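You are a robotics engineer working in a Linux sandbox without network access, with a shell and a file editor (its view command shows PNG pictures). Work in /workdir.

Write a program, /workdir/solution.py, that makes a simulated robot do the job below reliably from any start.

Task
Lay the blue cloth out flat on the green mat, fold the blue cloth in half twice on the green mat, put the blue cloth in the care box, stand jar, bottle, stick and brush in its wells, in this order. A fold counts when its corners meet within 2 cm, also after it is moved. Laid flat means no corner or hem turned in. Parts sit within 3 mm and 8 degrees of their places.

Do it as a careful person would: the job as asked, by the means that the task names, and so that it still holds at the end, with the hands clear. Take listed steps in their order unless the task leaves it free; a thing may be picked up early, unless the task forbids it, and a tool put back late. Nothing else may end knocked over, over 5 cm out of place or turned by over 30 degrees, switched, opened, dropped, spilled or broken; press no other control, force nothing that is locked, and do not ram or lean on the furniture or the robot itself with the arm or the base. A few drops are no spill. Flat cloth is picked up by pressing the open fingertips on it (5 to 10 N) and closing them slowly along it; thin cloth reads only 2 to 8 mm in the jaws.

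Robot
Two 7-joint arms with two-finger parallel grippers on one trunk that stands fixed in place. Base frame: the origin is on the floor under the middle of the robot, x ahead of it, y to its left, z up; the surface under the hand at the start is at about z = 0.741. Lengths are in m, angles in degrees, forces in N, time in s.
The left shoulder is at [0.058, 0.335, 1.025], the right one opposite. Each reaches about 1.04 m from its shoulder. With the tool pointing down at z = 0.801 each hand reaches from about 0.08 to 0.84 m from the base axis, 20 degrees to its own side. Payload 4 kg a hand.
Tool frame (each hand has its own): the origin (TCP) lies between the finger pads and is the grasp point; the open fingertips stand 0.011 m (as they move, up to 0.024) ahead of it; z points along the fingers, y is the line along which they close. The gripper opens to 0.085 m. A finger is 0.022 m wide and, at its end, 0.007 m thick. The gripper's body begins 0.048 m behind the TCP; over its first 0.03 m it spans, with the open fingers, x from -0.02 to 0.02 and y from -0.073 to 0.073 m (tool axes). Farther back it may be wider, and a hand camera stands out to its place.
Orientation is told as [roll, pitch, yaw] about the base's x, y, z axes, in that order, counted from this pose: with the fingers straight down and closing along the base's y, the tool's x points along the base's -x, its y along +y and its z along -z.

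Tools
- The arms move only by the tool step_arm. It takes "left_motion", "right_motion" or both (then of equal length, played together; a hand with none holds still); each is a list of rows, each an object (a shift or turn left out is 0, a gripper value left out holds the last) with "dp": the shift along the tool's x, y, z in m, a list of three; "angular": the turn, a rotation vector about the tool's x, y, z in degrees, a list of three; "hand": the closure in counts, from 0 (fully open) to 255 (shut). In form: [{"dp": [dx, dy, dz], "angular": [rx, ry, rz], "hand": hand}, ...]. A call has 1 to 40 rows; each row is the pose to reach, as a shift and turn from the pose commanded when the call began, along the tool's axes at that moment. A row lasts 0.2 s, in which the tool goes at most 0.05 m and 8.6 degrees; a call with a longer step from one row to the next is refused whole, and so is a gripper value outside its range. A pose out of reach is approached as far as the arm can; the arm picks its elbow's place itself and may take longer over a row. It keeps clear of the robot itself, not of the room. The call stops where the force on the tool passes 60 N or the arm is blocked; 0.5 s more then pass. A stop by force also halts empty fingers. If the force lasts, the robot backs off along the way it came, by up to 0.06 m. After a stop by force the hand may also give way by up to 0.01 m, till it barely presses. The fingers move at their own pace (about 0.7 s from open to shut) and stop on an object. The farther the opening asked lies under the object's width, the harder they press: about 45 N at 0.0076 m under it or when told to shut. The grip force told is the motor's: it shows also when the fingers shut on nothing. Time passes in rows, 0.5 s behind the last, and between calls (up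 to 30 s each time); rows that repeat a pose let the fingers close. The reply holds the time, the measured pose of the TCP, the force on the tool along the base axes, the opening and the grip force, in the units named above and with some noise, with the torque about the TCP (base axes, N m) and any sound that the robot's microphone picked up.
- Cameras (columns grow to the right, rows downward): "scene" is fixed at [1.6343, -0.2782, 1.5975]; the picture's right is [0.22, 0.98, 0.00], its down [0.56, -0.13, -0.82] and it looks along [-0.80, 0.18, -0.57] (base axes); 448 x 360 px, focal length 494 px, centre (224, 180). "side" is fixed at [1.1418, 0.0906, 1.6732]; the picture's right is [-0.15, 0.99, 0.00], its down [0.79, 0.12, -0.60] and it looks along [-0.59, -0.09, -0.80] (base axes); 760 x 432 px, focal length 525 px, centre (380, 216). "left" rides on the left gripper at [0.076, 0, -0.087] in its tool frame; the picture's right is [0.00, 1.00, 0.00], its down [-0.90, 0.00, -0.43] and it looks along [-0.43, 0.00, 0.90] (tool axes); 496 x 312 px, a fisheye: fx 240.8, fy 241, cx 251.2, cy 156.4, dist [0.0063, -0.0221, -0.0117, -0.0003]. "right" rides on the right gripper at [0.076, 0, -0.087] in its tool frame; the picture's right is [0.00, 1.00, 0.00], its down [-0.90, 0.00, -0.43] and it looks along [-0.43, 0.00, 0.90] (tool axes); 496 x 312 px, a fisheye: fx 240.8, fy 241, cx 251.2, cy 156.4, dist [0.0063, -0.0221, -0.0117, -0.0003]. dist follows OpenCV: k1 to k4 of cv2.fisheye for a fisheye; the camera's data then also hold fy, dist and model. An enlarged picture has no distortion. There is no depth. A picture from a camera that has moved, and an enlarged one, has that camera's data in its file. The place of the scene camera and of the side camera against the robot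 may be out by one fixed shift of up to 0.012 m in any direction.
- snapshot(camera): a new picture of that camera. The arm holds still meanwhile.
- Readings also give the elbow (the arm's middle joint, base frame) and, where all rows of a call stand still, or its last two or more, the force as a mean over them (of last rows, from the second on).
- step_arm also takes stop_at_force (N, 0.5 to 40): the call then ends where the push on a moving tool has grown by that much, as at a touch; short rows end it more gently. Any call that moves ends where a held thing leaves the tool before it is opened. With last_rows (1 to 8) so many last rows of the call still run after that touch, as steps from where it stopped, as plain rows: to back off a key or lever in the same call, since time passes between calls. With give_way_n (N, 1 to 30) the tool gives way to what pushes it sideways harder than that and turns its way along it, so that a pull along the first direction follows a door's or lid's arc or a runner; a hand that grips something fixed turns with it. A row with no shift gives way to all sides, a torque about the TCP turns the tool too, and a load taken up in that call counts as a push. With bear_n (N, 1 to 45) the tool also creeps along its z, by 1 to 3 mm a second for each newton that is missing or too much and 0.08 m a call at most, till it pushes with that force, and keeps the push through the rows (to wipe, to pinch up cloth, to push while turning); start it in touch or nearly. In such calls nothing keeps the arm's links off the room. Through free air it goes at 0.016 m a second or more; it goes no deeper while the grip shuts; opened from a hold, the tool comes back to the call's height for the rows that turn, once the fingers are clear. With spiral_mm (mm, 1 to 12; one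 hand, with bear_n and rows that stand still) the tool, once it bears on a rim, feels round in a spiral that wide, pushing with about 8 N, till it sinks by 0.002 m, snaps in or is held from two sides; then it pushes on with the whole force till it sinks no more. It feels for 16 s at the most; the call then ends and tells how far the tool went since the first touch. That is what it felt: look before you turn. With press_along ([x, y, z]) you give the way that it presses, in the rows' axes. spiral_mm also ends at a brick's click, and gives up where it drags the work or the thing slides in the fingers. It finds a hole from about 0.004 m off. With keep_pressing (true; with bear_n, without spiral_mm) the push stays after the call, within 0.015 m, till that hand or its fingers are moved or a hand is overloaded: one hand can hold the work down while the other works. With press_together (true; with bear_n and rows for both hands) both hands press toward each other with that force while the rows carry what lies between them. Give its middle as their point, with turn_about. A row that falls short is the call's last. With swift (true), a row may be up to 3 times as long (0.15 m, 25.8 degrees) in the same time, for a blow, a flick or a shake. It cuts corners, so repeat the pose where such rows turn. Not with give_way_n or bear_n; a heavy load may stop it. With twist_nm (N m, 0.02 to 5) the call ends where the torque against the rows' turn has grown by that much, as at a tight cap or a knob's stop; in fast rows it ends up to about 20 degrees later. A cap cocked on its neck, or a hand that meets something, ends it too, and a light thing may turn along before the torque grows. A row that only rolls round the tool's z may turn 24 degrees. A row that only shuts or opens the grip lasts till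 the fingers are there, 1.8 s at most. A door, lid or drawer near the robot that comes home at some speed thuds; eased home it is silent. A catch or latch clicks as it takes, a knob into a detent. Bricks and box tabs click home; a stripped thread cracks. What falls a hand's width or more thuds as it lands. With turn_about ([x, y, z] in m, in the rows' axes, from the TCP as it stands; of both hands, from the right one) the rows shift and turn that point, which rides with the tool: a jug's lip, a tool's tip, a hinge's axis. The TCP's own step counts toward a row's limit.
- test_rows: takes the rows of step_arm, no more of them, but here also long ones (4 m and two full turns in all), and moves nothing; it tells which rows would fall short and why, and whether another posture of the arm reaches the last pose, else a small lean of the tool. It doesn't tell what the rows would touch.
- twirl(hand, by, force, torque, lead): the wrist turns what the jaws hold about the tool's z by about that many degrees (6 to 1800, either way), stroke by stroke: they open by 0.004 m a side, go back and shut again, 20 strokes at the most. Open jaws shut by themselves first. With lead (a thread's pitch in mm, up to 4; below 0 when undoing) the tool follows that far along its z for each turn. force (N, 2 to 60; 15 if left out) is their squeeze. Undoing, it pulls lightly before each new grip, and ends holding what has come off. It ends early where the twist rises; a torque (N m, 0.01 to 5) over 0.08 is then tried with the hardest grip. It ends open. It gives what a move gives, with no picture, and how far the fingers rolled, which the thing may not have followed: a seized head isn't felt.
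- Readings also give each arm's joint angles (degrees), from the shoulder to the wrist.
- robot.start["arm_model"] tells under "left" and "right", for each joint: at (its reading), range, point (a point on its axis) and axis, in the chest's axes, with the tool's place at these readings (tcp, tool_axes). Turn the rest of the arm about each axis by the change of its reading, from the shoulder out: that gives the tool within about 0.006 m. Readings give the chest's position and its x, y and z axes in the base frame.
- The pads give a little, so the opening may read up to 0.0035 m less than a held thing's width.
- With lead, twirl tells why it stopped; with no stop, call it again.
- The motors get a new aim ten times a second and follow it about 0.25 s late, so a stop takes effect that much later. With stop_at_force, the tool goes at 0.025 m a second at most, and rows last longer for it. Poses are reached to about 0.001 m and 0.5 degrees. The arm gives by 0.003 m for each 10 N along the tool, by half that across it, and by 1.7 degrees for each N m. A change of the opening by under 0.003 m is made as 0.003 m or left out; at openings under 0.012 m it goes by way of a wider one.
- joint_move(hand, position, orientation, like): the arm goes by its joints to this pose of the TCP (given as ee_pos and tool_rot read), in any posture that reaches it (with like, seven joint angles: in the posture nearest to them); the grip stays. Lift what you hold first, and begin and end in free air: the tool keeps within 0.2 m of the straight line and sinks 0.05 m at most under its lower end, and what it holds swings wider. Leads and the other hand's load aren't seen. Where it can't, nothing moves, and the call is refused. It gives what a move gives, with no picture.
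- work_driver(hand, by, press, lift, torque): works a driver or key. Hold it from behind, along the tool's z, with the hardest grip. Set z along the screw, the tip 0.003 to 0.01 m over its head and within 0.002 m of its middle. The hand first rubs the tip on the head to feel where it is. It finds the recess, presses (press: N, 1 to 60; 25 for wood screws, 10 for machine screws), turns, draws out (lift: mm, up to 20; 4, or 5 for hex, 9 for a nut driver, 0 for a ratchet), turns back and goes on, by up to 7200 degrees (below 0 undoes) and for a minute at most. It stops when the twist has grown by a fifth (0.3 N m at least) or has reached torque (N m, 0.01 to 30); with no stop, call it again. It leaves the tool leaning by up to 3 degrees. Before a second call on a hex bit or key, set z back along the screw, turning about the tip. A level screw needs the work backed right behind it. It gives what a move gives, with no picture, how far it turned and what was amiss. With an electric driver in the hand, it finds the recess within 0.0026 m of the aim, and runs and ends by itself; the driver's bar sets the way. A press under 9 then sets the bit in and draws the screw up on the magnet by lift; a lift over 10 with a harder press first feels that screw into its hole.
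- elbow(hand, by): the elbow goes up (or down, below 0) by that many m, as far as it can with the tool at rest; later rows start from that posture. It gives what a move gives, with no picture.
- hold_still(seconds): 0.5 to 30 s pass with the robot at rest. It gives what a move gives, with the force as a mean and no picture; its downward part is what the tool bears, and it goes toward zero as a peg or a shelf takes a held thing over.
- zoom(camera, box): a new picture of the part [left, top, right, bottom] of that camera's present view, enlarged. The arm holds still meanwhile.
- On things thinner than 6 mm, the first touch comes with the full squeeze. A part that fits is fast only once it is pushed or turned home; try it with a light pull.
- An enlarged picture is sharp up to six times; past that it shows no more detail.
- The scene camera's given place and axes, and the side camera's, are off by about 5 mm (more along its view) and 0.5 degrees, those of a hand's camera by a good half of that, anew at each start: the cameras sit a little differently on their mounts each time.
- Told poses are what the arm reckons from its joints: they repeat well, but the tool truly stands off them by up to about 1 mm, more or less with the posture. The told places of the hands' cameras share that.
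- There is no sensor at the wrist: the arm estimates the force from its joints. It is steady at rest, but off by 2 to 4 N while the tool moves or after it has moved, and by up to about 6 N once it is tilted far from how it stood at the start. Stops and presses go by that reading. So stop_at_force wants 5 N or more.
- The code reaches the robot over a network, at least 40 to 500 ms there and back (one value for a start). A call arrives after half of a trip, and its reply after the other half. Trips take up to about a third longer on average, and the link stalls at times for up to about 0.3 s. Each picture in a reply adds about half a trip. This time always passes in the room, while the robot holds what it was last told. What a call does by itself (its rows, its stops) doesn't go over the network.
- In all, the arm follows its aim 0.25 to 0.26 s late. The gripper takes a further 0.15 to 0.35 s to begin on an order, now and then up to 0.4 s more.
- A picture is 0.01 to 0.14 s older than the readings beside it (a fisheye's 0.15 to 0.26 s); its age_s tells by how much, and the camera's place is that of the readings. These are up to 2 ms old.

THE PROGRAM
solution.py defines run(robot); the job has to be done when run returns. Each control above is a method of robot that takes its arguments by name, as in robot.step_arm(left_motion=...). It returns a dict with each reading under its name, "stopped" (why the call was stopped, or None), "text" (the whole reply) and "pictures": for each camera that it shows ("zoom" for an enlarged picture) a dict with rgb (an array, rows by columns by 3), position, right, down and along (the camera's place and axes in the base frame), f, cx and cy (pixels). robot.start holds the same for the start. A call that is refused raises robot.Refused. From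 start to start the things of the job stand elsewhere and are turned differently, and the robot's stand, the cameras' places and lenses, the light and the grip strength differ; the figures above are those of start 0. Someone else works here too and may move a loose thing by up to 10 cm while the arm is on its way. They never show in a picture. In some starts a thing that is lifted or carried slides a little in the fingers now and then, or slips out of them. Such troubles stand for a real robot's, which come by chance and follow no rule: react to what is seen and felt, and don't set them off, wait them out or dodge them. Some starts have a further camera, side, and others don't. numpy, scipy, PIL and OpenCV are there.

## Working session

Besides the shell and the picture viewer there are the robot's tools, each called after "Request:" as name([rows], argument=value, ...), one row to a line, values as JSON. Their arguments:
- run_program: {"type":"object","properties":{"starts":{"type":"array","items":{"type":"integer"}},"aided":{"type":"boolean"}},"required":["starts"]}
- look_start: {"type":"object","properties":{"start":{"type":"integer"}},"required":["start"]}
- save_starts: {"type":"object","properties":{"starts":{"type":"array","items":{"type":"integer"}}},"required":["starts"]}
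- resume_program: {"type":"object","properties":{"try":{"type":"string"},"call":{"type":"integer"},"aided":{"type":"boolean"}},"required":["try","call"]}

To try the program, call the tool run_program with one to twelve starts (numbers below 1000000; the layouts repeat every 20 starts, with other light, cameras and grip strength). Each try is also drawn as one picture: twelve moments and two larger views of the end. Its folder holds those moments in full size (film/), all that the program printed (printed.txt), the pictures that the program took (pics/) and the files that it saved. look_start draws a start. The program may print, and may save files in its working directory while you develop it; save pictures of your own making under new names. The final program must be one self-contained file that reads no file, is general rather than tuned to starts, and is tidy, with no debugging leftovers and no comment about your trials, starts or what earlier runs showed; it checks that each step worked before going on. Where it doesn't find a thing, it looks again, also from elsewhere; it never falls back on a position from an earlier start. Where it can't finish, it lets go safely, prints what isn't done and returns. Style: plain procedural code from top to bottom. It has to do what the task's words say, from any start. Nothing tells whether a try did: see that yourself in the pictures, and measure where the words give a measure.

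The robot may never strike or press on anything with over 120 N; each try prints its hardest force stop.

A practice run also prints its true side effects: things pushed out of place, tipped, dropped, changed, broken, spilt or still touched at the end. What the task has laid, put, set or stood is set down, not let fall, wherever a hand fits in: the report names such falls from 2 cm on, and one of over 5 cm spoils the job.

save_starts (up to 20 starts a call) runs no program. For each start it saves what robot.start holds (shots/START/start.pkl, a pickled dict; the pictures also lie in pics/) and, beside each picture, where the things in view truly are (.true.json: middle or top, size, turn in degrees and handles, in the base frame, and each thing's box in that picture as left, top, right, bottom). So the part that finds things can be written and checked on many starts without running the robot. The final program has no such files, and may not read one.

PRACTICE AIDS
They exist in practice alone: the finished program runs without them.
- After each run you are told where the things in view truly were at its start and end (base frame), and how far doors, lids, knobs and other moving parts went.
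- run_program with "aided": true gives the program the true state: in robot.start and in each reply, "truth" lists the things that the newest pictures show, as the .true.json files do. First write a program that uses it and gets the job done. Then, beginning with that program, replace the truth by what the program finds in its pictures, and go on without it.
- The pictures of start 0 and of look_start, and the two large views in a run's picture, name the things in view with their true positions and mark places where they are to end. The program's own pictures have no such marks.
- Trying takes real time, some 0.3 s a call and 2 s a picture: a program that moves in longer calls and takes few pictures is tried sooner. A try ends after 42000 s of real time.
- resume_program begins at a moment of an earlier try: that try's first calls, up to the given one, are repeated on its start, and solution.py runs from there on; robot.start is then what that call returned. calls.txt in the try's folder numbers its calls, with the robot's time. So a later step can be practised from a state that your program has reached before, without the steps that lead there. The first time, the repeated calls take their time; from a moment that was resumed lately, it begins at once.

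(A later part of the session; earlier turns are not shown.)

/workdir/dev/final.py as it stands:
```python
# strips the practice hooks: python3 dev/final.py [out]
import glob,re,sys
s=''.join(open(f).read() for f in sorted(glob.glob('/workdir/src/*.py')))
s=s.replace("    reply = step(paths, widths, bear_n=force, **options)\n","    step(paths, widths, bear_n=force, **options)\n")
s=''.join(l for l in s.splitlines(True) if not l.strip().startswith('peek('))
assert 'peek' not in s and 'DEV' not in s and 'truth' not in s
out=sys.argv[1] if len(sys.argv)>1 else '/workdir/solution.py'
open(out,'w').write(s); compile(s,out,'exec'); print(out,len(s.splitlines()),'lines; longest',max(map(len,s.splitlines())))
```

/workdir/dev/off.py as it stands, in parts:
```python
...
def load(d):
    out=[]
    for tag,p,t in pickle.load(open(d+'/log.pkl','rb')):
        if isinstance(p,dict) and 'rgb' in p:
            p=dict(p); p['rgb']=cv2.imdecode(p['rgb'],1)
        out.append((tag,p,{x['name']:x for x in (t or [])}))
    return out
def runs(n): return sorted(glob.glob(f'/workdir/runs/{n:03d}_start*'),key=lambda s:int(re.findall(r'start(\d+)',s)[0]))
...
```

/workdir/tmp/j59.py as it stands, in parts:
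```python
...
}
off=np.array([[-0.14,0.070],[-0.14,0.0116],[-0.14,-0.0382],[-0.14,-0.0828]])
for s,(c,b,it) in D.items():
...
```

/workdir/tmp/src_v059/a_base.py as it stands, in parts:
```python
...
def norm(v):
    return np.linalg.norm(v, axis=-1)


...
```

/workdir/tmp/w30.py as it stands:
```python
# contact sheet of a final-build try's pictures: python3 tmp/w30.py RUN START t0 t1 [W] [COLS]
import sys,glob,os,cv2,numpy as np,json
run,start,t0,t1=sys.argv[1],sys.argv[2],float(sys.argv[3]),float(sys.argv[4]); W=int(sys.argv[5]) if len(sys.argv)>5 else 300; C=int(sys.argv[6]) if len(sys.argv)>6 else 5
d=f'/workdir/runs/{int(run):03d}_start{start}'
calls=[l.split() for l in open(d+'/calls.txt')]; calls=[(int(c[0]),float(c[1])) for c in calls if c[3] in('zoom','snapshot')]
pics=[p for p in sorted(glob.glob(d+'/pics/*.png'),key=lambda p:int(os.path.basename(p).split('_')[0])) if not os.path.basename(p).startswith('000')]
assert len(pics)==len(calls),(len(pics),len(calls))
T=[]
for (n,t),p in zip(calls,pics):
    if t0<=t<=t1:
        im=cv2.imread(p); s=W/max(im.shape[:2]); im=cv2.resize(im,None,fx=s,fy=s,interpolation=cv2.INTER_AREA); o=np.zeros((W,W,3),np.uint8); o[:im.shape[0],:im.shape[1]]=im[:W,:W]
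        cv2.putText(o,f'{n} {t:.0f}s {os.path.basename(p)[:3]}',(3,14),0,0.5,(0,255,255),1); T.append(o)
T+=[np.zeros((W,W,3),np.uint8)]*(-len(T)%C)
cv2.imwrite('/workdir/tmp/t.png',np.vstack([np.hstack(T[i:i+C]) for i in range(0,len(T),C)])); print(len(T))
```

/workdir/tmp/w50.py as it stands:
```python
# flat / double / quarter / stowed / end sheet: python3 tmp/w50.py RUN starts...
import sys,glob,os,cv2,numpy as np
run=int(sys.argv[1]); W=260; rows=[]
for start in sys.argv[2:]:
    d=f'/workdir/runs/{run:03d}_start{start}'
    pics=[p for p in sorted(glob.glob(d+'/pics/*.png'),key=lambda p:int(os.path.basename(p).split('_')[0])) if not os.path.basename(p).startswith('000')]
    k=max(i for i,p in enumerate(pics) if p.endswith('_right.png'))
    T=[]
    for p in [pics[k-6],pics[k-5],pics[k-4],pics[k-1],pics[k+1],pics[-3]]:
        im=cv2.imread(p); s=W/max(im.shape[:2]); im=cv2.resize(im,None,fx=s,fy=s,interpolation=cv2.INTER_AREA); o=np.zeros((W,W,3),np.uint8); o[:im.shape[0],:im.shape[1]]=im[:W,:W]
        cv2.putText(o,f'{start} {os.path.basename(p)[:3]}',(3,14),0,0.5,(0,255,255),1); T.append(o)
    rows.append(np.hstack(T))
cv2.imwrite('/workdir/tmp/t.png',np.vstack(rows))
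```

Request:
resume_program(try="059_start240", call=85, aided=true)

```text
start 240: the program ran to its end; ended at 321 s after 101 calls; force stops 0; side effects: none; picture: runs/060_start240/film.png
truly, at the start (base frame, m): blue cloth middle [0.78, 0.292, 0.759], its own corners [[0.661, 0.288, 0.741], [0.763, 0.268, 0.741], [0.91, 0.366, 0.741], [0.758, 0.218, 0.741]], 27% lying open; green mat top [0.61, 0.0, 0.741], turned -90.0 degrees; care box top [0.615, -0.345, 0.746], turned -90.0 degrees; polish jar middle [0.505, 0.228, 0.764], turned 25.0 degrees; dip bottle middle [0.521, 0.35, 0.777], turned 100.0 degrees; rouge stick middle [0.405, 0.465, 0.769], turned -119.0 degrees; dusting brush middle [0.518, 0.285, 0.777], turned -69.0 degrees; walnut care box middle [0.58, -0.345, 0.755], turned -90.0 degrees
truly, at the end (base frame, m): blue cloth middle [0.617, -0.344, 0.749], its own corners [[0.698, -0.271, 0.754], [0.69, -0.276, 0.753], [0.695, -0.282, 0.747], [0.693, -0.273, 0.747]], 26% lying open; green mat top [0.61, 0.0, 0.741], turned -90.0 degrees; care box top [0.615, -0.345, 0.746], turned -90.0 degrees; polish jar middle [0.505, 0.228, 0.764], turned 25.0 degrees; dip bottle middle [0.521, 0.35, 0.777], turned 100.0 degrees; rouge stick middle [0.405, 0.465, 0.769], turned -119.0 degrees; dusting brush middle [0.518, 0.285, 0.777], turned -69.0 degrees; walnut care box middle [0.58, -0.345, 0.755], turned -90.0 degrees
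BEFORE [ 5.  8.  4. 16.] [[443, 157, 2], [748, 153, 2], [757, -157, 2], [453, -153, 2]]
FLAT 216.6 1 (0.98, [305, 444, 313, 310, 427, 303]) [6. 8. 5. 4.] [[443, 157, 2], [748, 153, 2], [757, -157, 2], [454, -156, 2]]
DOUBLE True (0.5, [9, 321, 315, 313, 307, 7]) [[577, 119, 3], [574, 111, 4], [574, -202, 8], [571, -196, 6]]
QUARTER True (0.27, [12, 12, 11, 9, 7, 5]) [[715, 3, 10], [704, 6, 8], [707, 0, 2], [708, 5, 2]]
BOX True (0.26, [9, 13, 9, 10, 7, 9]) [[698, -271, 14], [690, -276, 13], [695, -282, 7], [693, -273, 7]]
```

Request:
resume_program(try="059_start241", call=102, aided=true)

```text
start 241: the program ran to its end; ended at 360 s after 103 calls; force stops 0; side effects: none; picture: runs/061_start241/film.png
truly, at the start (base frame, m): blue cloth middle [0.753, 0.34, 0.758], its own corners [[0.637, 0.357, 0.741], [0.737, 0.341, 0.741], [0.877, 0.406, 0.741], [0.726, 0.272, 0.741]], 26% lying open; green mat top [0.61, 0.05, 0.741], turned -90.0 degrees; care box top [0.615, -0.295, 0.746], turned -90.0 degrees; polish jar middle [0.519, 0.359, 0.763], turned 53.0 degrees; dip bottle middle [0.66, 0.492, 0.777], turned -113.0 degrees; rouge stick middle [0.456, 0.497, 0.769], turned 116.0 degrees; dusting brush middle [0.512, 0.42, 0.777], turned 12.0 degrees; walnut care box middle [0.58, -0.295, 0.755], turned -90.0 degrees
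truly, at the end (base frame, m): blue cloth middle [0.616, -0.29, 0.749], its own corners [[0.694, -0.214, 0.753], [0.684, -0.218, 0.753], [0.689, -0.223, 0.747], [0.689, -0.216, 0.747]], 27% lying open; green mat top [0.61, 0.05, 0.741], turned -90.0 degrees; care box top [0.615, -0.295, 0.746], turned -90.0 degrees; polish jar middle [0.519, 0.359, 0.763], turned 53.0 degrees; dip bottle middle [0.66, 0.492, 0.777], turned -113.0 degrees; rouge stick middle [0.456, 0.497, 0.769], turned 116.0 degrees; dusting brush middle [0.512, 0.42, 0.777], turned 12.0 degrees; walnut care box middle [0.58, -0.295, 0.755], turned -90.0 degrees
BEFORE [ 4.  6.  2. 16.] [[448, 184, 2], [755, 180, 2], [760, -126, 2], [455, -127, 2]]
FLAT 265.5 1 (0.99, [307, 440, 314, 306, 433, 308]) [5. 6. 1. 9.] [[448, 184, 2], [755, 180, 2], [760, -126, 2], [452, -130, 2]]
DOUBLE True (0.49, [7, 317, 316, 310, 309, 3]) [[573, 172, 2], [574, 165, 4], [569, -145, 7], [572, -144, 7]]
QUARTER True (0.27, [9, 14, 9, 7, 7, 7]) [[712, 17, 8], [703, 18, 8], [699, 16, 2], [706, 18, 2]]
BOX True (0.27, [11, 12, 8, 9, 8, 7]) [[694, -214, 13], [684, -218, 13], [689, -223, 7], [689, -216, 7]]
```

```bash
cd /workdir && cat dev/srcmod.py; cat dev/off.py | head -40; cat > tmp/w53.py <<'E'
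import sys,itertools; exec(open('/workdir/dev/srcmod.py').read())
from multiprocessing import Pool
def one(d):
    last=None; q=None
    for tag,p,t in off.load(d):
        if t and t.get('blue cloth'):
            c=np.array(t['blue cloth']['own_corners']); 
            if t['blue cloth']['lies_open']<0.3 and np.ptp(c,axis=0).max()<0.04:
                if c[:,2].min()>0.745 and c[:,2].min()<0.75: last=c
                elif c[:,2].min()<0.744: q=c
    if last is None: return None
    f=lambda c:(round(1e3*max(norm(a-b) for a,b in itertools.combinations(c,2))),round(1e3*max(norm((a-b)[:2]) for a,b in itertools.combinations(c,2))),round(1e3*np.ptp(c[:,2])))
    s=int(d.strip('/').split('start')[-1])
    return s%20,s,f(q) if q is not None else None,f(last)
ds=sum((off.runs(k) for k in (44,45,46,47,48,49,58)),[])
R=sorted(r for r in Pool(2).map(one,ds) if r)
for r in R: print(*r)
E
timeout 550 python3 tmp/w53.py
```

```text
# exec all src files into the caller's namespace
import glob,sys
sys.path.insert(0,'/workdir/dev')
def peek(*a): pass
for _f in sorted(glob.glob('/workdir/src/*.py')): exec(compile(open(_f).read(),_f,'exec'))
import off,pickle
def start(k): return pickle.load(open(f'/workdir/shots/{k%20}/start.pkl','rb'))
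def shot_truth(k):
    import json
    return {t['name']:t for t in json.load(open(f'/workdir/shots/{k%20}/pics/000_scene.true.json'))['things']}
def fixed(p):
    state.update(p['state'])
    if 'balance' in p['state'] and 'mount' in p: p=dict(p,rgb=(p['rgb']*p['state']['balance'][p['cam']]).astype(np.float32))
    return without_fingers(corrected(p,p['mount']),p['tcp'],p['width']) if 'mount' in p else p
import sys,glob,pickle,re
sys.path.insert(0,'/workdir/dev')
import numpy as np, cv2
def load(d):
    out=[]
    for tag,p,t in pickle.load(open(d+'/log.pkl','rb')):
        if isinstance(p,dict) and 'rgb' in p:
            p=dict(p); p['rgb']=cv2.imdecode(p['rgb'],1)
        out.append((tag,p,{x['name']:x for x in (t or [])}))
    return out
def runs(n): return sorted(glob.glob(f'/workdir/runs/{n:03d}_start*'),key=lambda s:int(re.findall(r'start(\d+)',s)[0]))
def grid(ims,cols,out='/workdir/tmp/t.png',labels=None):
    h=max(i.shape[0] for i in ims); w=max(i.shape[1] for i in ims); o=[]
    for k,i in enumerate(ims):
        if i.ndim==2: i=np.dstack([i]*3)
        i=cv2.copyMakeBorder(np.ascontiguousarray(i[:,:,::-1]),0,h-i.shape[0],0,w-i.shape[1],cv2.BORDER_CONSTANT)
        if labels: cv2.putText(i,str(labels[k]),(3,14),0,0.5,(0,255,255),1)
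        o.append(i)
    while len(o)%cols: o.append(np.zeros_like(o[0]))
    cv2.imwrite(out,np.vstack([np.hstack(o[r:r+cols]) for r in range(0,len(o),cols)]))
0 120 (11, 9, 6) (9, 9, 6)
1 121 (11, 11, 4) (10, 10, 4)
2 122 (10, 9, 3) (10, 9, 3)
3 123 (18, 15, 11) (16, 12, 11)
4 124 (16, 15, 7) (16, 14, 7)
4 184 (13, 12, 5) (11, 10, 5)
5 185 (16, 16, 5) (16, 16, 5)
6 186 (18, 18, 3) (18, 18, 3)
7 47 (11, 11, 3) (10, 10, 2)
7 187 (15, 15, 2) (11, 11, 2)
8 188 (18, 17, 7) (18, 18, 6)
9 49 (32, 32, 3) (23, 23, 3)
9 189 (15, 15, 4) (15, 15, 3)
10 130 (14, 14, 3) (15, 15, 2)
10 190 (16, 16, 3) (18, 18, 3)
11 131 (16, 15, 4) (14, 14, 3)
11 191 (14, 13, 4) (13, 13, 3)
12 52 (16, 13, 11) (15, 12, 11)
12 132 (12, 10, 8) (13, 11, 7)
12 192 (14, 9, 11) (14, 9, 10)
13 53 (20, 20, 3) (21, 21, 3)
13 193 (10, 9, 3) (10, 10, 2)
14 54 (10, 10, 5) (10, 10, 4)
14 134 (11, 11, 3) (12, 11, 3)
14 194 (15, 14, 6) (16, 15, 4)
15 195 (12, 12, 3) (12, 12, 3)
18 138 (16, 15, 5) (16, 15, 5)
```

```bash
cd /workdir && python3 dev/final.py && grep -c "peek\|truth" solution.py; cp solution.py tmp/solution_v062.py; rm -rf tmp/src_v062; cp -r src tmp/src_v062
```

```text
/workdir/solution.py 1957 lines; longest 120
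0
```

Request:
run_program(starts=[252,253,254,255,256,257,258,259,260,261,262,263])

```text
start 252: the program ran to its end; ended at 1128 s after 502 calls; force stops 0; side effects: none; picture: runs/062_start252/film.png
truly, at the start (base frame, m): blue cloth middle [0.713, 0.323, 0.759], its own corners [[0.598, 0.374, 0.741], [0.691, 0.337, 0.74], [0.861, 0.323, 0.741], [0.672, 0.295, 0.741]], 27% lying open; green mat top [0.61, 0.0, 0.741], turned -90.0 degrees; care box top [0.615, -0.345, 0.746], turned -90.0 degrees; polish jar middle [0.488, 0.265, 0.763], turned -58.0 degrees; dip bottle middle [0.478, 0.441, 0.777], turned 162.0 degrees; rouge stick middle [0.429, 0.347, 0.769], turned -129.0 degrees; dusting brush middle [0.505, 0.332, 0.777], turned -176.0 degrees; walnut care box middle [0.58, -0.345, 0.755], turned -90.0 degrees
truly, at the end (base frame, m): blue cloth middle [0.611, -0.341, 0.75], its own corners [[0.693, -0.274, 0.748], [0.682, -0.272, 0.757], [0.685, -0.271, 0.747], [0.683, -0.27, 0.747]], 26% lying open; green mat top [0.61, 0.0, 0.741], turned -90.0 degrees; care box top [0.616, -0.343, 0.746], turned -91.0 degrees; polish jar middle [0.478, -0.269, 0.773], turned -45.0 degrees; dip bottle middle [0.477, -0.328, 0.787], turned 163.0 degrees; rouge stick middle [0.477, -0.378, 0.779], turned -129.0 degrees; dusting brush middle [0.475, -0.422, 0.787], turned -176.0 degrees; walnut care box middle [0.581, -0.342, 0.755], turned -91.0 degrees

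start 253: the program ran to its end; ended at 633 s after 307 calls; force stops 0; side effects: none; picture: runs/062_start253/film.png
truly, at the start (base frame, m): blue cloth middle [0.749, 0.252, 0.758], its own corners [[0.657, 0.335, 0.748], [0.724, 0.258, 0.74], [0.906, 0.21, 0.741], [0.673, 0.228, 0.744]], 30% lying open; green mat top [0.61, 0.0, 0.741], turned -90.0 degrees; care box top [0.615, -0.345, 0.746], turned -90.0 degrees; polish jar middle [0.689, 0.389, 0.763], turned -101.0 degrees; dip bottle middle [0.574, 0.257, 0.777], turned 81.0 degrees; rouge stick middle [0.492, 0.294, 0.769], turned -165.0 degrees; dusting brush middle [0.451, 0.439, 0.777], turned 69.0 degrees; walnut care box middle [0.58, -0.345, 0.755], turned -90.0 degrees
truly, at the end (base frame, m): blue cloth middle [0.617, -0.341, 0.749], its own corners [[0.695, -0.265, 0.748], [0.686, -0.269, 0.749], [0.688, -0.274, 0.747], [0.69, -0.268, 0.747]], 27% lying open; green mat top [0.61, 0.0, 0.741], turned -90.0 degrees; care box top [0.616, -0.345, 0.746], turned -90.0 degrees; polish jar middle [0.477, -0.273, 0.773], turned 93.0 degrees; dip bottle middle [0.477, -0.332, 0.787], turned 82.0 degrees; rouge stick middle [0.477, -0.381, 0.779], turned -165.0 degrees; dusting brush middle [0.477, -0.427, 0.787], turned 69.0 degrees; walnut care box middle [0.58, -0.345, 0.755], turned -90.0 degrees

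start 254: the program ran to its end; ended at 481 s after 243 calls; force stops 0; side effects: none; picture: runs/062_start254/film.png
truly, at the start (base frame, m): blue cloth middle [0.784, 0.129, 0.759], its own corners [[0.684, 0.187, 0.741], [0.757, 0.134, 0.741], [0.944, 0.111, 0.741], [0.74, 0.118, 0.755]], 24% lying open; green mat top [0.66, -0.1, 0.741], turned -90.0 degrees; care box top [0.665, -0.445, 0.746], turned -90.0 degrees; polish jar middle [0.49, 0.242, 0.763], turned -56.0 degrees; dip bottle middle [0.589, 0.166, 0.777], turned 71.0 degrees; rouge stick middle [0.728, 0.282, 0.769], turned 176.0 degrees; dusting brush middle [0.498, 0.157, 0.777], turned 17.0 degrees; walnut care box middle [0.63, -0.445, 0.755], turned -90.0 degrees
truly, at the end (base frame, m): blue cloth middle [0.665, -0.44, 0.749], its own corners [[0.744, -0.364, 0.748], [0.731, -0.37, 0.749], [0.743, -0.371, 0.747], [0.739, -0.369, 0.747]], 27% lying open; green mat top [0.66, -0.1, 0.741], turned -90.0 degrees; care box top [0.665, -0.445, 0.746], turned -90.0 degrees; polish jar middle [0.526, -0.373, 0.773], turned -56.0 degrees; dip bottle middle [0.525, -0.433, 0.787], turned 71.0 degrees; rouge stick middle [0.527, -0.482, 0.779], turned 175.0 degrees; dusting brush middle [0.526, -0.528, 0.787], turned 16.0 degrees; walnut care box middle [0.63, -0.445, 0.755], turned -90.0 degrees

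start 255: the program ran to its end; ended at 581 s after 277 calls; force stops 0; side effects: none; picture: runs/062_start255/film.png
truly, at the start (base frame, m): blue cloth middle [0.668, 0.289, 0.757], its own corners [[0.546, 0.298, 0.741], [0.644, 0.286, 0.741], [0.815, 0.35, 0.741], [0.64, 0.223, 0.741]], 27% lying open; green mat top [0.51, 0.0, 0.741], turned -90.0 degrees; care box top [0.515, -0.345, 0.746], turned -90.0 degrees; polish jar middle [0.366, 0.423, 0.763], turned 30.0 degrees; dip bottle middle [0.473, 0.307, 0.777], turned -124.0 degrees; rouge stick middle [0.307, 0.346, 0.769], turned -153.0 degrees; dusting brush middle [0.32, 0.244, 0.777], turned -41.0 degrees; walnut care box middle [0.48, -0.345, 0.755], turned -90.0 degrees
truly, at the end (base frame, m): blue cloth middle [0.516, -0.341, 0.749], its own corners [[0.594, -0.263, 0.748], [0.584, -0.269, 0.749], [0.592, -0.27, 0.747], [0.59, -0.266, 0.747]], 27% lying open; green mat top [0.51, 0.0, 0.741], turned -90.0 degrees; care box top [0.516, -0.347, 0.746], turned -90.0 degrees; polish jar middle [0.376, -0.276, 0.773], turned 30.0 degrees; dip bottle middle [0.375, -0.333, 0.787], turned -123.0 degrees; rouge stick middle [0.377, -0.384, 0.779], turned -153.0 degrees; dusting brush middle [0.376, -0.429, 0.787], turned -45.0 degrees; walnut care box middle [0.48, -0.347, 0.755], turned -90.0 degrees

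start 256: the program ran to its end; ended at 534 s after 275 calls; force stops 0; side effects: none; picture: runs/062_start256/film.png
truly, at the start (base frame, m): blue cloth middle [0.63, 0.254, 0.762], its own corners [[0.534, 0.316, 0.741], [0.63, 0.268, 0.741], [0.769, 0.227, 0.741], [0.576, 0.26, 0.768]], 21% lying open; green mat top [0.51, -0.05, 0.741], turned -90.0 degrees; care box top [0.515, -0.395, 0.746], turned -90.0 degrees; polish jar middle [0.454, 0.294, 0.763], turned -1.0 degrees; dip bottle middle [0.498, 0.218, 0.777], turned 175.0 degrees; rouge stick middle [0.495, 0.349, 0.769], turned 155.0 degrees; dusting brush middle [0.365, 0.317, 0.777], turned 23.0 degrees; walnut care box middle [0.48, -0.395, 0.755], turned -90.0 degrees
truly, at the end (base frame, m): blue cloth middle [0.519, -0.392, 0.749], its own corners [[0.6, -0.318, 0.75], [0.592, -0.33, 0.751], [0.598, -0.324, 0.747], [0.597, -0.322, 0.747]], 26% lying open; green mat top [0.51, -0.05, 0.741], turned -90.0 degrees; care box top [0.515, -0.395, 0.746], turned -90.0 degrees; polish jar middle [0.376, -0.322, 0.773], turned -1.0 degrees; dip bottle middle [0.377, -0.382, 0.787], turned 173.0 degrees; rouge stick middle [0.377, -0.432, 0.779], turned 153.0 degrees; dusting brush middle [0.376, -0.477, 0.787], turned 23.0 degrees; walnut care box middle [0.48, -0.395, 0.755], turned -90.0 degrees

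start 257: the program ran to its end; ended at 615 s after 276 calls; force stops 0; side effects: none; picture: runs/062_start257/film.png
truly, at the start (base frame, m): blue cloth middle [0.613, 0.265, 0.759], its own corners [[0.501, 0.291, 0.741], [0.598, 0.26, 0.741], [0.76, 0.239, 0.741], [0.581, 0.205, 0.742]], 25% lying open; green mat top [0.51, 0.0, 0.741], turned -90.0 degrees; care box top [0.515, -0.345, 0.746], turned -90.0 degrees; polish jar middle [0.437, 0.299, 0.763], turned 124.0 degrees; dip bottle middle [0.368, 0.442, 0.777], turned 24.0 degrees; rouge stick middle [0.33, 0.316, 0.769], turned -4.0 degrees; dusting brush middle [0.459, 0.394, 0.777], turned 49.0 degrees; walnut care box middle [0.48, -0.345, 0.755], turned -90.0 degrees
truly, at the end (base frame, m): blue cloth middle [0.518, -0.343, 0.749], its own corners [[0.598, -0.268, 0.75], [0.591, -0.272, 0.75], [0.597, -0.277, 0.747], [0.595, -0.271, 0.747]], 26% lying open; green mat top [0.51, 0.0, 0.741], turned -90.0 degrees; care box top [0.516, -0.345, 0.746], turned -90.0 degrees; polish jar middle [0.377, -0.272, 0.773], turned 127.0 degrees; dip bottle middle [0.377, -0.333, 0.787], turned 24.0 degrees; rouge stick middle [0.377, -0.381, 0.779], turned -3.0 degrees; dusting brush middle [0.377, -0.427, 0.787], turned 49.0 degrees; walnut care box middle [0.48, -0.345, 0.755], turned -90.0 degrees

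start 258: the program ran to its end; ended at 414 s after 226 calls; force stops 0; side effects: none; picture: runs/062_start258/film.png
truly, at the start (base frame, m): blue cloth middle [0.674, 0.253, 0.756], its own corners [[0.553, 0.274, 0.741], [0.65, 0.244, 0.741], [0.796, 0.306, 0.741], [0.668, 0.153, 0.741]], 27% lying open; green mat top [0.56, -0.1, 0.741], turned -90.0 degrees; care box top [0.565, -0.445, 0.746], turned -90.0 degrees; polish jar middle [0.523, 0.321, 0.763], turned 146.0 degrees; dip bottle middle [0.53, 0.16, 0.777], turned 143.0 degrees; rouge stick middle [0.449, 0.274, 0.769], turned 174.0 degrees; dusting brush middle [0.38, 0.194, 0.777], turned -115.0 degrees; walnut care box middle [0.53, -0.445, 0.755], turned -90.0 degrees
truly, at the end (base frame, m): blue cloth middle [0.564, -0.443, 0.749], its own corners [[0.641, -0.365, 0.751], [0.626, -0.369, 0.753], [0.634, -0.376, 0.747], [0.638, -0.368, 0.747]], 25% lying open; green mat top [0.56, -0.1, 0.741], turned -90.0 degrees; care box top [0.565, -0.445, 0.746], turned -90.0 degrees; polish jar middle [0.425, -0.374, 0.773], turned 146.0 degrees; dip bottle middle [0.425, -0.432, 0.787], turned 143.0 degrees; rouge stick middle [0.425, -0.482, 0.779], turned 173.0 degrees; dusting brush middle [0.425, -0.528, 0.787], turned -115.0 degrees; walnut care box middle [0.53, -0.445, 0.755], turned -90.0 degrees

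start 259: the program ran to its end; ended at 595 s after 281 calls; force stops 0; side effects: care brush on the floor; picture: runs/062_start259/film.png
truly, at the start (base frame, m): blue cloth middle [0.799, 0.238, 0.756], its own corners [[0.698, 0.295, 0.741], [0.78, 0.246, 0.741], [0.955, 0.207, 0.741], [0.766, 0.155, 0.743]], 25% lying open; green mat top [0.66, 0.0, 0.741], turned -90.0 degrees; care box top [0.665, -0.345, 0.746], turned -90.0 degrees; polish jar middle [0.554, 0.431, 0.763], turned -158.0 degrees; dip bottle middle [0.68, 0.41, 0.777], turned 107.0 degrees; rouge stick middle [0.649, 0.263, 0.769], turned 64.0 degrees; dusting brush middle [0.485, 0.46, 0.777], turned -1.0 degrees; walnut care box middle [0.63, -0.345, 0.755], turned -90.0 degrees
truly, at the end (base frame, m): blue cloth middle [0.665, -0.343, 0.749], its own corners [[0.743, -0.266, 0.748], [0.73, -0.271, 0.752], [0.743, -0.274, 0.747], [0.739, -0.271, 0.748]], 26% lying open; green mat top [0.66, 0.0, 0.741], turned -90.0 degrees; care box top [0.665, -0.345, 0.746], turned -90.0 degrees; polish jar middle [0.525, -0.275, 0.773], turned -156.0 degrees; dip bottle middle [0.527, -0.333, 0.787], turned 100.0 degrees; rouge stick middle [0.526, -0.384, 0.779], turned 64.0 degrees; dusting brush middle [0.522, 0.357, 0.01], turned 102.0 degrees; walnut care box middle [0.63, -0.345, 0.755], turned -90.0 degrees
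Stopped: the brush could not be stood in its well. Not in the box: brush.

start 260: the program ran to its end; ended at 898 s after 414 calls; force stops 0; side effects: none; picture: runs/062_start260/film.png
truly, at the start (base frame, m): blue cloth middle [0.78, 0.292, 0.759], its own corners [[0.661, 0.288, 0.741], [0.763, 0.268, 0.741], [0.91, 0.366, 0.741], [0.758, 0.218, 0.741]], 27% lying open; green mat top [0.61, 0.0, 0.741], turned -90.0 degrees; care box top [0.615, -0.345, 0.746], turned -90.0 degrees; polish jar middle [0.505, 0.228, 0.764], turned 25.0 degrees; dip bottle middle [0.521, 0.35, 0.777], turned 100.0 degrees; rouge stick middle [0.405, 0.465, 0.769], turned -119.0 degrees; dusting brush middle [0.518, 0.285, 0.777], turned -69.0 degrees
truly, at the end (base frame, m): blue cloth middle [0.616, -0.339, 0.749], its own corners [[0.693, -0.263, 0.748], [0.682, -0.264, 0.75], [0.691, -0.27, 0.747], [0.689, -0.267, 0.747]], 27% lying open; green mat top [0.61, 0.0, 0.741], turned -90.0 degrees; care box top [0.615, -0.345, 0.746], turned -90.0 degrees; polish jar middle [0.476, -0.273, 0.773], turned 22.0 degrees; dip bottle middle [0.476, -0.333, 0.787], turned 100.0 degrees; rouge stick middle [0.477, -0.382, 0.779], turned -119.0 degrees; dusting brush middle [0.476, -0.427, 0.787], turned -69.0 degrees; walnut care box middle [0.58, -0.345, 0.755], turned -90.0 degrees

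start 261: the program ran to its end; ended at 460 s after 245 calls; force stops 0; side effects: none; picture: runs/062_start261/film.png
truly, at the start (base frame, m): blue cloth middle [0.753, 0.34, 0.758], its own corners [[0.637, 0.357, 0.741], [0.737, 0.341, 0.741], [0.877, 0.406, 0.741], [0.726, 0.272, 0.741]], 26% lying open; green mat top [0.61, 0.05, 0.741], turned -90.0 degrees; care box top [0.615, -0.295, 0.746], turned -90.0 degrees; polish jar middle [0.519, 0.359, 0.763], turned 53.0 degrees; dip bottle middle [0.66, 0.492, 0.777], turned -113.0 degrees; rouge stick middle [0.456, 0.497, 0.769], turned 116.0 degrees; dusting brush middle [0.512, 0.42, 0.777], turned 12.0 degrees; walnut care box middle [0.58, -0.295, 0.755], turned -90.0 degrees
truly, at the end (base frame, m): blue cloth middle [0.614, -0.296, 0.749], its own corners [[0.697, -0.218, 0.748], [0.682, -0.222, 0.75], [0.686, -0.234, 0.747], [0.682, -0.22, 0.747]], 27% lying open; green mat top [0.61, 0.05, 0.741], turned -90.0 degrees; care box top [0.616, -0.295, 0.746], turned -90.0 degrees; polish jar middle [0.477, -0.223, 0.773], turned 52.0 degrees; dip bottle middle [0.477, -0.282, 0.787], turned -115.0 degrees; rouge stick middle [0.477, -0.333, 0.779], turned 117.0 degrees; dusting brush middle [0.476, -0.378, 0.787], turned 12.0 degrees; walnut care box middle [0.58, -0.295, 0.755], turned -90.0 degrees

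start 262: the program ran to its end; ended at 433 s after 230 calls; force stops 0; side effects: none; picture: runs/062_start262/film.png
truly, at the start (base frame, m): blue cloth middle [0.689, 0.198, 0.759], its own corners [[0.575, 0.231, 0.741], [0.663, 0.201, 0.74], [0.843, 0.229, 0.741], [0.653, 0.122, 0.741]], 28% lying open; green mat top [0.56, -0.1, 0.741], turned -90.0 degrees; care box top [0.565, -0.445, 0.746], turned -90.0 degrees; polish jar middle [0.515, 0.188, 0.763], turned 91.0 degrees; dip bottle middle [0.401, 0.339, 0.777], turned 24.0 degrees; rouge stick middle [0.5, 0.245, 0.769], turned 130.0 degrees; dusting brush middle [0.446, 0.227, 0.777], turned -143.0 degrees; walnut care box middle [0.53, -0.445, 0.755], turned -90.0 degrees
truly, at the end (base frame, m): blue cloth middle [0.566, -0.441, 0.749], its own corners [[0.643, -0.365, 0.751], [0.632, -0.367, 0.751], [0.639, -0.373, 0.747], [0.639, -0.369, 0.748]], 27% lying open; green mat top [0.56, -0.1, 0.741], turned -90.0 degrees; care box top [0.565, -0.445, 0.746], turned -90.0 degrees; polish jar middle [0.426, -0.372, 0.773], turned 92.0 degrees; dip bottle middle [0.426, -0.432, 0.787], turned 25.0 degrees; rouge stick middle [0.426, -0.483, 0.779], turned 127.0 degrees; dusting brush middle [0.426, -0.526, 0.787], turned -143.0 degrees; walnut care box middle [0.53, -0.445, 0.755], turned -90.0 degrees

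start 263: the program ran to its end; ended at 676 s after 362 calls; force stops 0; side effects: none; picture: runs/062_start263/film.png
truly, at the start (base frame, m): blue cloth middle [0.662, 0.196, 0.76], its own corners [[0.535, 0.237, 0.743], [0.641, 0.211, 0.741], [0.783, 0.225, 0.741], [0.626, 0.105, 0.742]], 28% lying open; green mat top [0.56, -0.05, 0.741], turned -90.0 degrees; care box top [0.565, -0.395, 0.746], turned -90.0 degrees; polish jar middle [0.419, 0.383, 0.763], turned 174.0 degrees; dip bottle middle [0.533, 0.378, 0.777], turned 17.0 degrees; rouge stick middle [0.445, 0.229, 0.769], turned 25.0 degrees; dusting brush middle [0.377, 0.237, 0.777], turned -53.0 degrees
truly, at the end (base frame, m): blue cloth middle [0.57, -0.395, 0.749], its own corners [[0.654, -0.323, 0.75], [0.646, -0.328, 0.758], [0.649, -0.336, 0.747], [0.643, -0.322, 0.747]], 27% lying open; green mat top [0.56, -0.05, 0.741], turned -90.0 degrees; care box top [0.565, -0.395, 0.746], turned -90.0 degrees; polish jar middle [0.425, -0.324, 0.773], turned 174.0 degrees; dip bottle middle [0.426, -0.383, 0.787], turned 16.0 degrees; rouge stick middle [0.425, -0.433, 0.779], turned 98.0 degrees; dusting brush middle [0.425, -0.477, 0.787], turned -54.0 degrees; walnut care box middle [0.53, -0.395, 0.755], turned -90.0 degrees
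```

```bash
cd /workdir && cat > tmp/j62.py <<'E'
exec(open('/workdir/tmp/j59.py').read().split('D={')[0])
D={
252:([[0.693,-0.274,0.748],[0.682,-0.272,0.757],[0.685,-0.271,0.747],[0.683,-0.27,0.747]],(0.616,-0.343,-91),[[0.478,-0.269],[0.477,-0.328],[0.477,-0.378],[0.475,-0.422]]),
253:([[0.695,-0.265,0.748],[0.686,-0.269,0.749],[0.688,-0.274,0.747],[0.69,-0.268,0.747]],(0.616,-0.345,-90),[[0.477,-0.273],[0.477,-0.332],[0.477,-0.381],[0.477,-0.427]]),
254:([[0.744,-0.364,0.748],[0.731,-0.37,0.749],[0.743,-0.371,0.747],[0.739,-0.369,0.747]],(0.665,-0.445,-90),[[0.526,-0.373],[0.525,-0.433],[0.527,-0.482],[0.526,-0.528]]),
255:([[0.594,-0.263,0.748],[0.584,-0.269,0.749],[0.592,-0.27,0.747],[0.59,-0.266,0.747]],(0.516,-0.347,-90),[[0.376,-0.276],[0.375,-0.333],[0.377,-0.384],[0.376,-0.429]]),
256:([[0.6,-0.318,0.75],[0.592,-0.33,0.751],[0.598,-0.324,0.747],[0.597,-0.322,0.747]],(0.515,-0.395,-90),[[0.376,-0.322],[0.377,-0.382],[0.377,-0.432],[0.376,-0.477]]),
257:([[0.598,-0.268,0.75],[0.591,-0.272,0.75],[0.597,-0.277,0.747],[0.595,-0.271,0.747]],(0.516,-0.345,-90),[[0.377,-0.272],[0.377,-0.333],[0.377,-0.381],[0.377,-0.427]]),
258:([[0.641,-0.365,0.751],[0.626,-0.369,0.753],[0.634,-0.376,0.747],[0.638,-0.368,0.747]],(0.565,-0.445,-90),[[0.425,-0.374],[0.425,-0.432],[0.425,-0.482],[0.425,-0.528]]),
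259:([[0.743,-0.266,0.748],[0.73,-0.271,0.752],[0.743,-0.274,0.747],[0.739,-0.271,0.748]],(0.665,-0.345,-90),[[0.525,-0.275],[0.527,-0.333],[0.526,-0.384],[0.522,0.357]]),
260:([[0.693,-0.263,0.748],[0.682,-0.264,0.75],[0.691,-0.27,0.747],[0.689,-0.267,0.747]],(0.615,-0.345,-90),[[0.476,-0.273],[0.476,-0.333],[0.477,-0.382],[0.476,-0.427]]),
261:([[0.697,-0.218,0.748],[0.682,-0.222,0.75],[0.686,-0.234,0.747],[0.682,-0.22,0.747]],(0.616,-0.295,-90),[[0.477,-0.223],[0.477,-0.282],[0.477,-0.333],[0.476,-0.378]]),
262:([[0.643,-0.365,0.751],[0.632,-0.367,0.751],[0.639,-0.373,0.747],[0.639,-0.369,0.748]],(0.565,-0.445,-90),[[0.426,-0.372],[0.426,-0.432],[0.426,-0.483],[0.426,-0.526]]),
263:([[0.654,-0.323,0.75],[0.646,-0.328,0.758],[0.649,-0.336,0.747],[0.643,-0.322,0.747]],(0.565,-0.395,-90),[[0.425,-0.324],[0.426,-0.383],[0.425,-0.433],[0.425,-0.477]]),
}
exec('off'+open('/workdir/tmp/j59.py').read().split('\noff')[1].replace('[-0.14,0.070],[-0.14,0.0116],[-0.14,-0.0382],[-0.14,-0.0828]','[-0.139,0.0709],[-0.139,0.0125],[-0.139,-0.0373],[-0.139,-0.0819]'))
E
python3 tmp/j62.py | cut -c1-60; python3 tmp/w30.py 62 259 380 600 260 6; tail -75 runs/062_start259/calls.txt | cut -c1-150 | head -50
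```

```text
252 gap3d 14.4 2d 11.2 [0.7 0.3 0.6 0.8] [[-0.3, 0.7], [-0.2
253 gap3d 11.4 2d 11.4 [1.1 0.5 1.3 0.1] [[0.0, 1.1], [0.0, 
254 gap3d 14.4 2d 14.3 [1.1 1.1 1.  1.1] [[0.0, 1.1], [-1.0,
255 gap3d 11.7 2d 11.7 [1.  2.5 0.3 1. ] [[-1.0, 0.1], [-2.0
256 gap3d 14.5 2d 14.4 [2.1 1.1 1.  0.1] [[0.0, 2.1], [1.0, 
257 gap3d 9.5 2d 9.1 [2.1 0.5 1.3 0.1] [[0.0, 2.1], [0.0, -0
258 gap3d 15.7 2d 15.5 [1.  1.1 1.  1.5] [[-1.0, 0.1], [-1.0
259 gap3d 14.5 2d 13.9 [  1.3   1.1   1.7 783.9] [[-1.0, -0.
260 gap3d 11.2 2d 11.0 [1.1 0.5 1.  0.1] [[0.0, 1.1], [0.0, 
261 gap3d 19.4 2d 19.4 [1.1 0.5 0.7 1.5] [[0.0, 1.1], [0.0, 
262 gap3d 11.2 2d 11.2 [2.1 0.5 0.7 0.9] [[0.0, 2.1], [0.0, 
263 gap3d 15.2 2d 15.2 [1.  0.5 1.2 1. ] [[-1.0, 0.1], [0.0,
30
207 456.1 s step_arm
208 459.9 s step_arm
209 462.9 s step_arm
210 464.2 s step_arm
211 465.8 s step_arm
212 468.7 s step_arm
213 469.1 s zoom
214 470.8 s step_arm
215 473.1 s step_arm
216 475.3 s step_arm
217 476.9 s step_arm
218 479.4 s step_arm
219 480.9 s step_arm
220 485.1 s step_arm
221 485.4 s zoom
222 487.8 s step_arm
223 489.3 s step_arm
224 494.4 s step_arm
225 495.8 s step_arm
226 497.4 s step_arm
227 498.8 s step_arm
228 499.1 s zoom
229 502.2 s step_arm
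230 502.4 s zoom
231 504.0 s step_arm
232 506.9 s step_arm
233 508.2 s step_arm
234 510.3 s step_arm
235 513.4 s step_arm
236 515.0 s step_arm
237 516.5 s step_arm
238 519.6 s step_arm
239 519.8 s zoom
240 523.4 s step_arm
241 523.7 s zoom
242 527.5 s step_arm
243 527.8 s zoom
244 530.7 s step_arm
245 531.0 s zoom
246 534.4 s step_arm
247 534.6 s zoom
248 537.5 s step_arm
249 537.7 s zoom
250 540.4 s step_arm
251 540.6 s zoom
252 543.6 s step_arm
253 543.9 s zoom
254 547.5 s step_arm
255 547.8 s zoom
256 550.8 s step_arm
```

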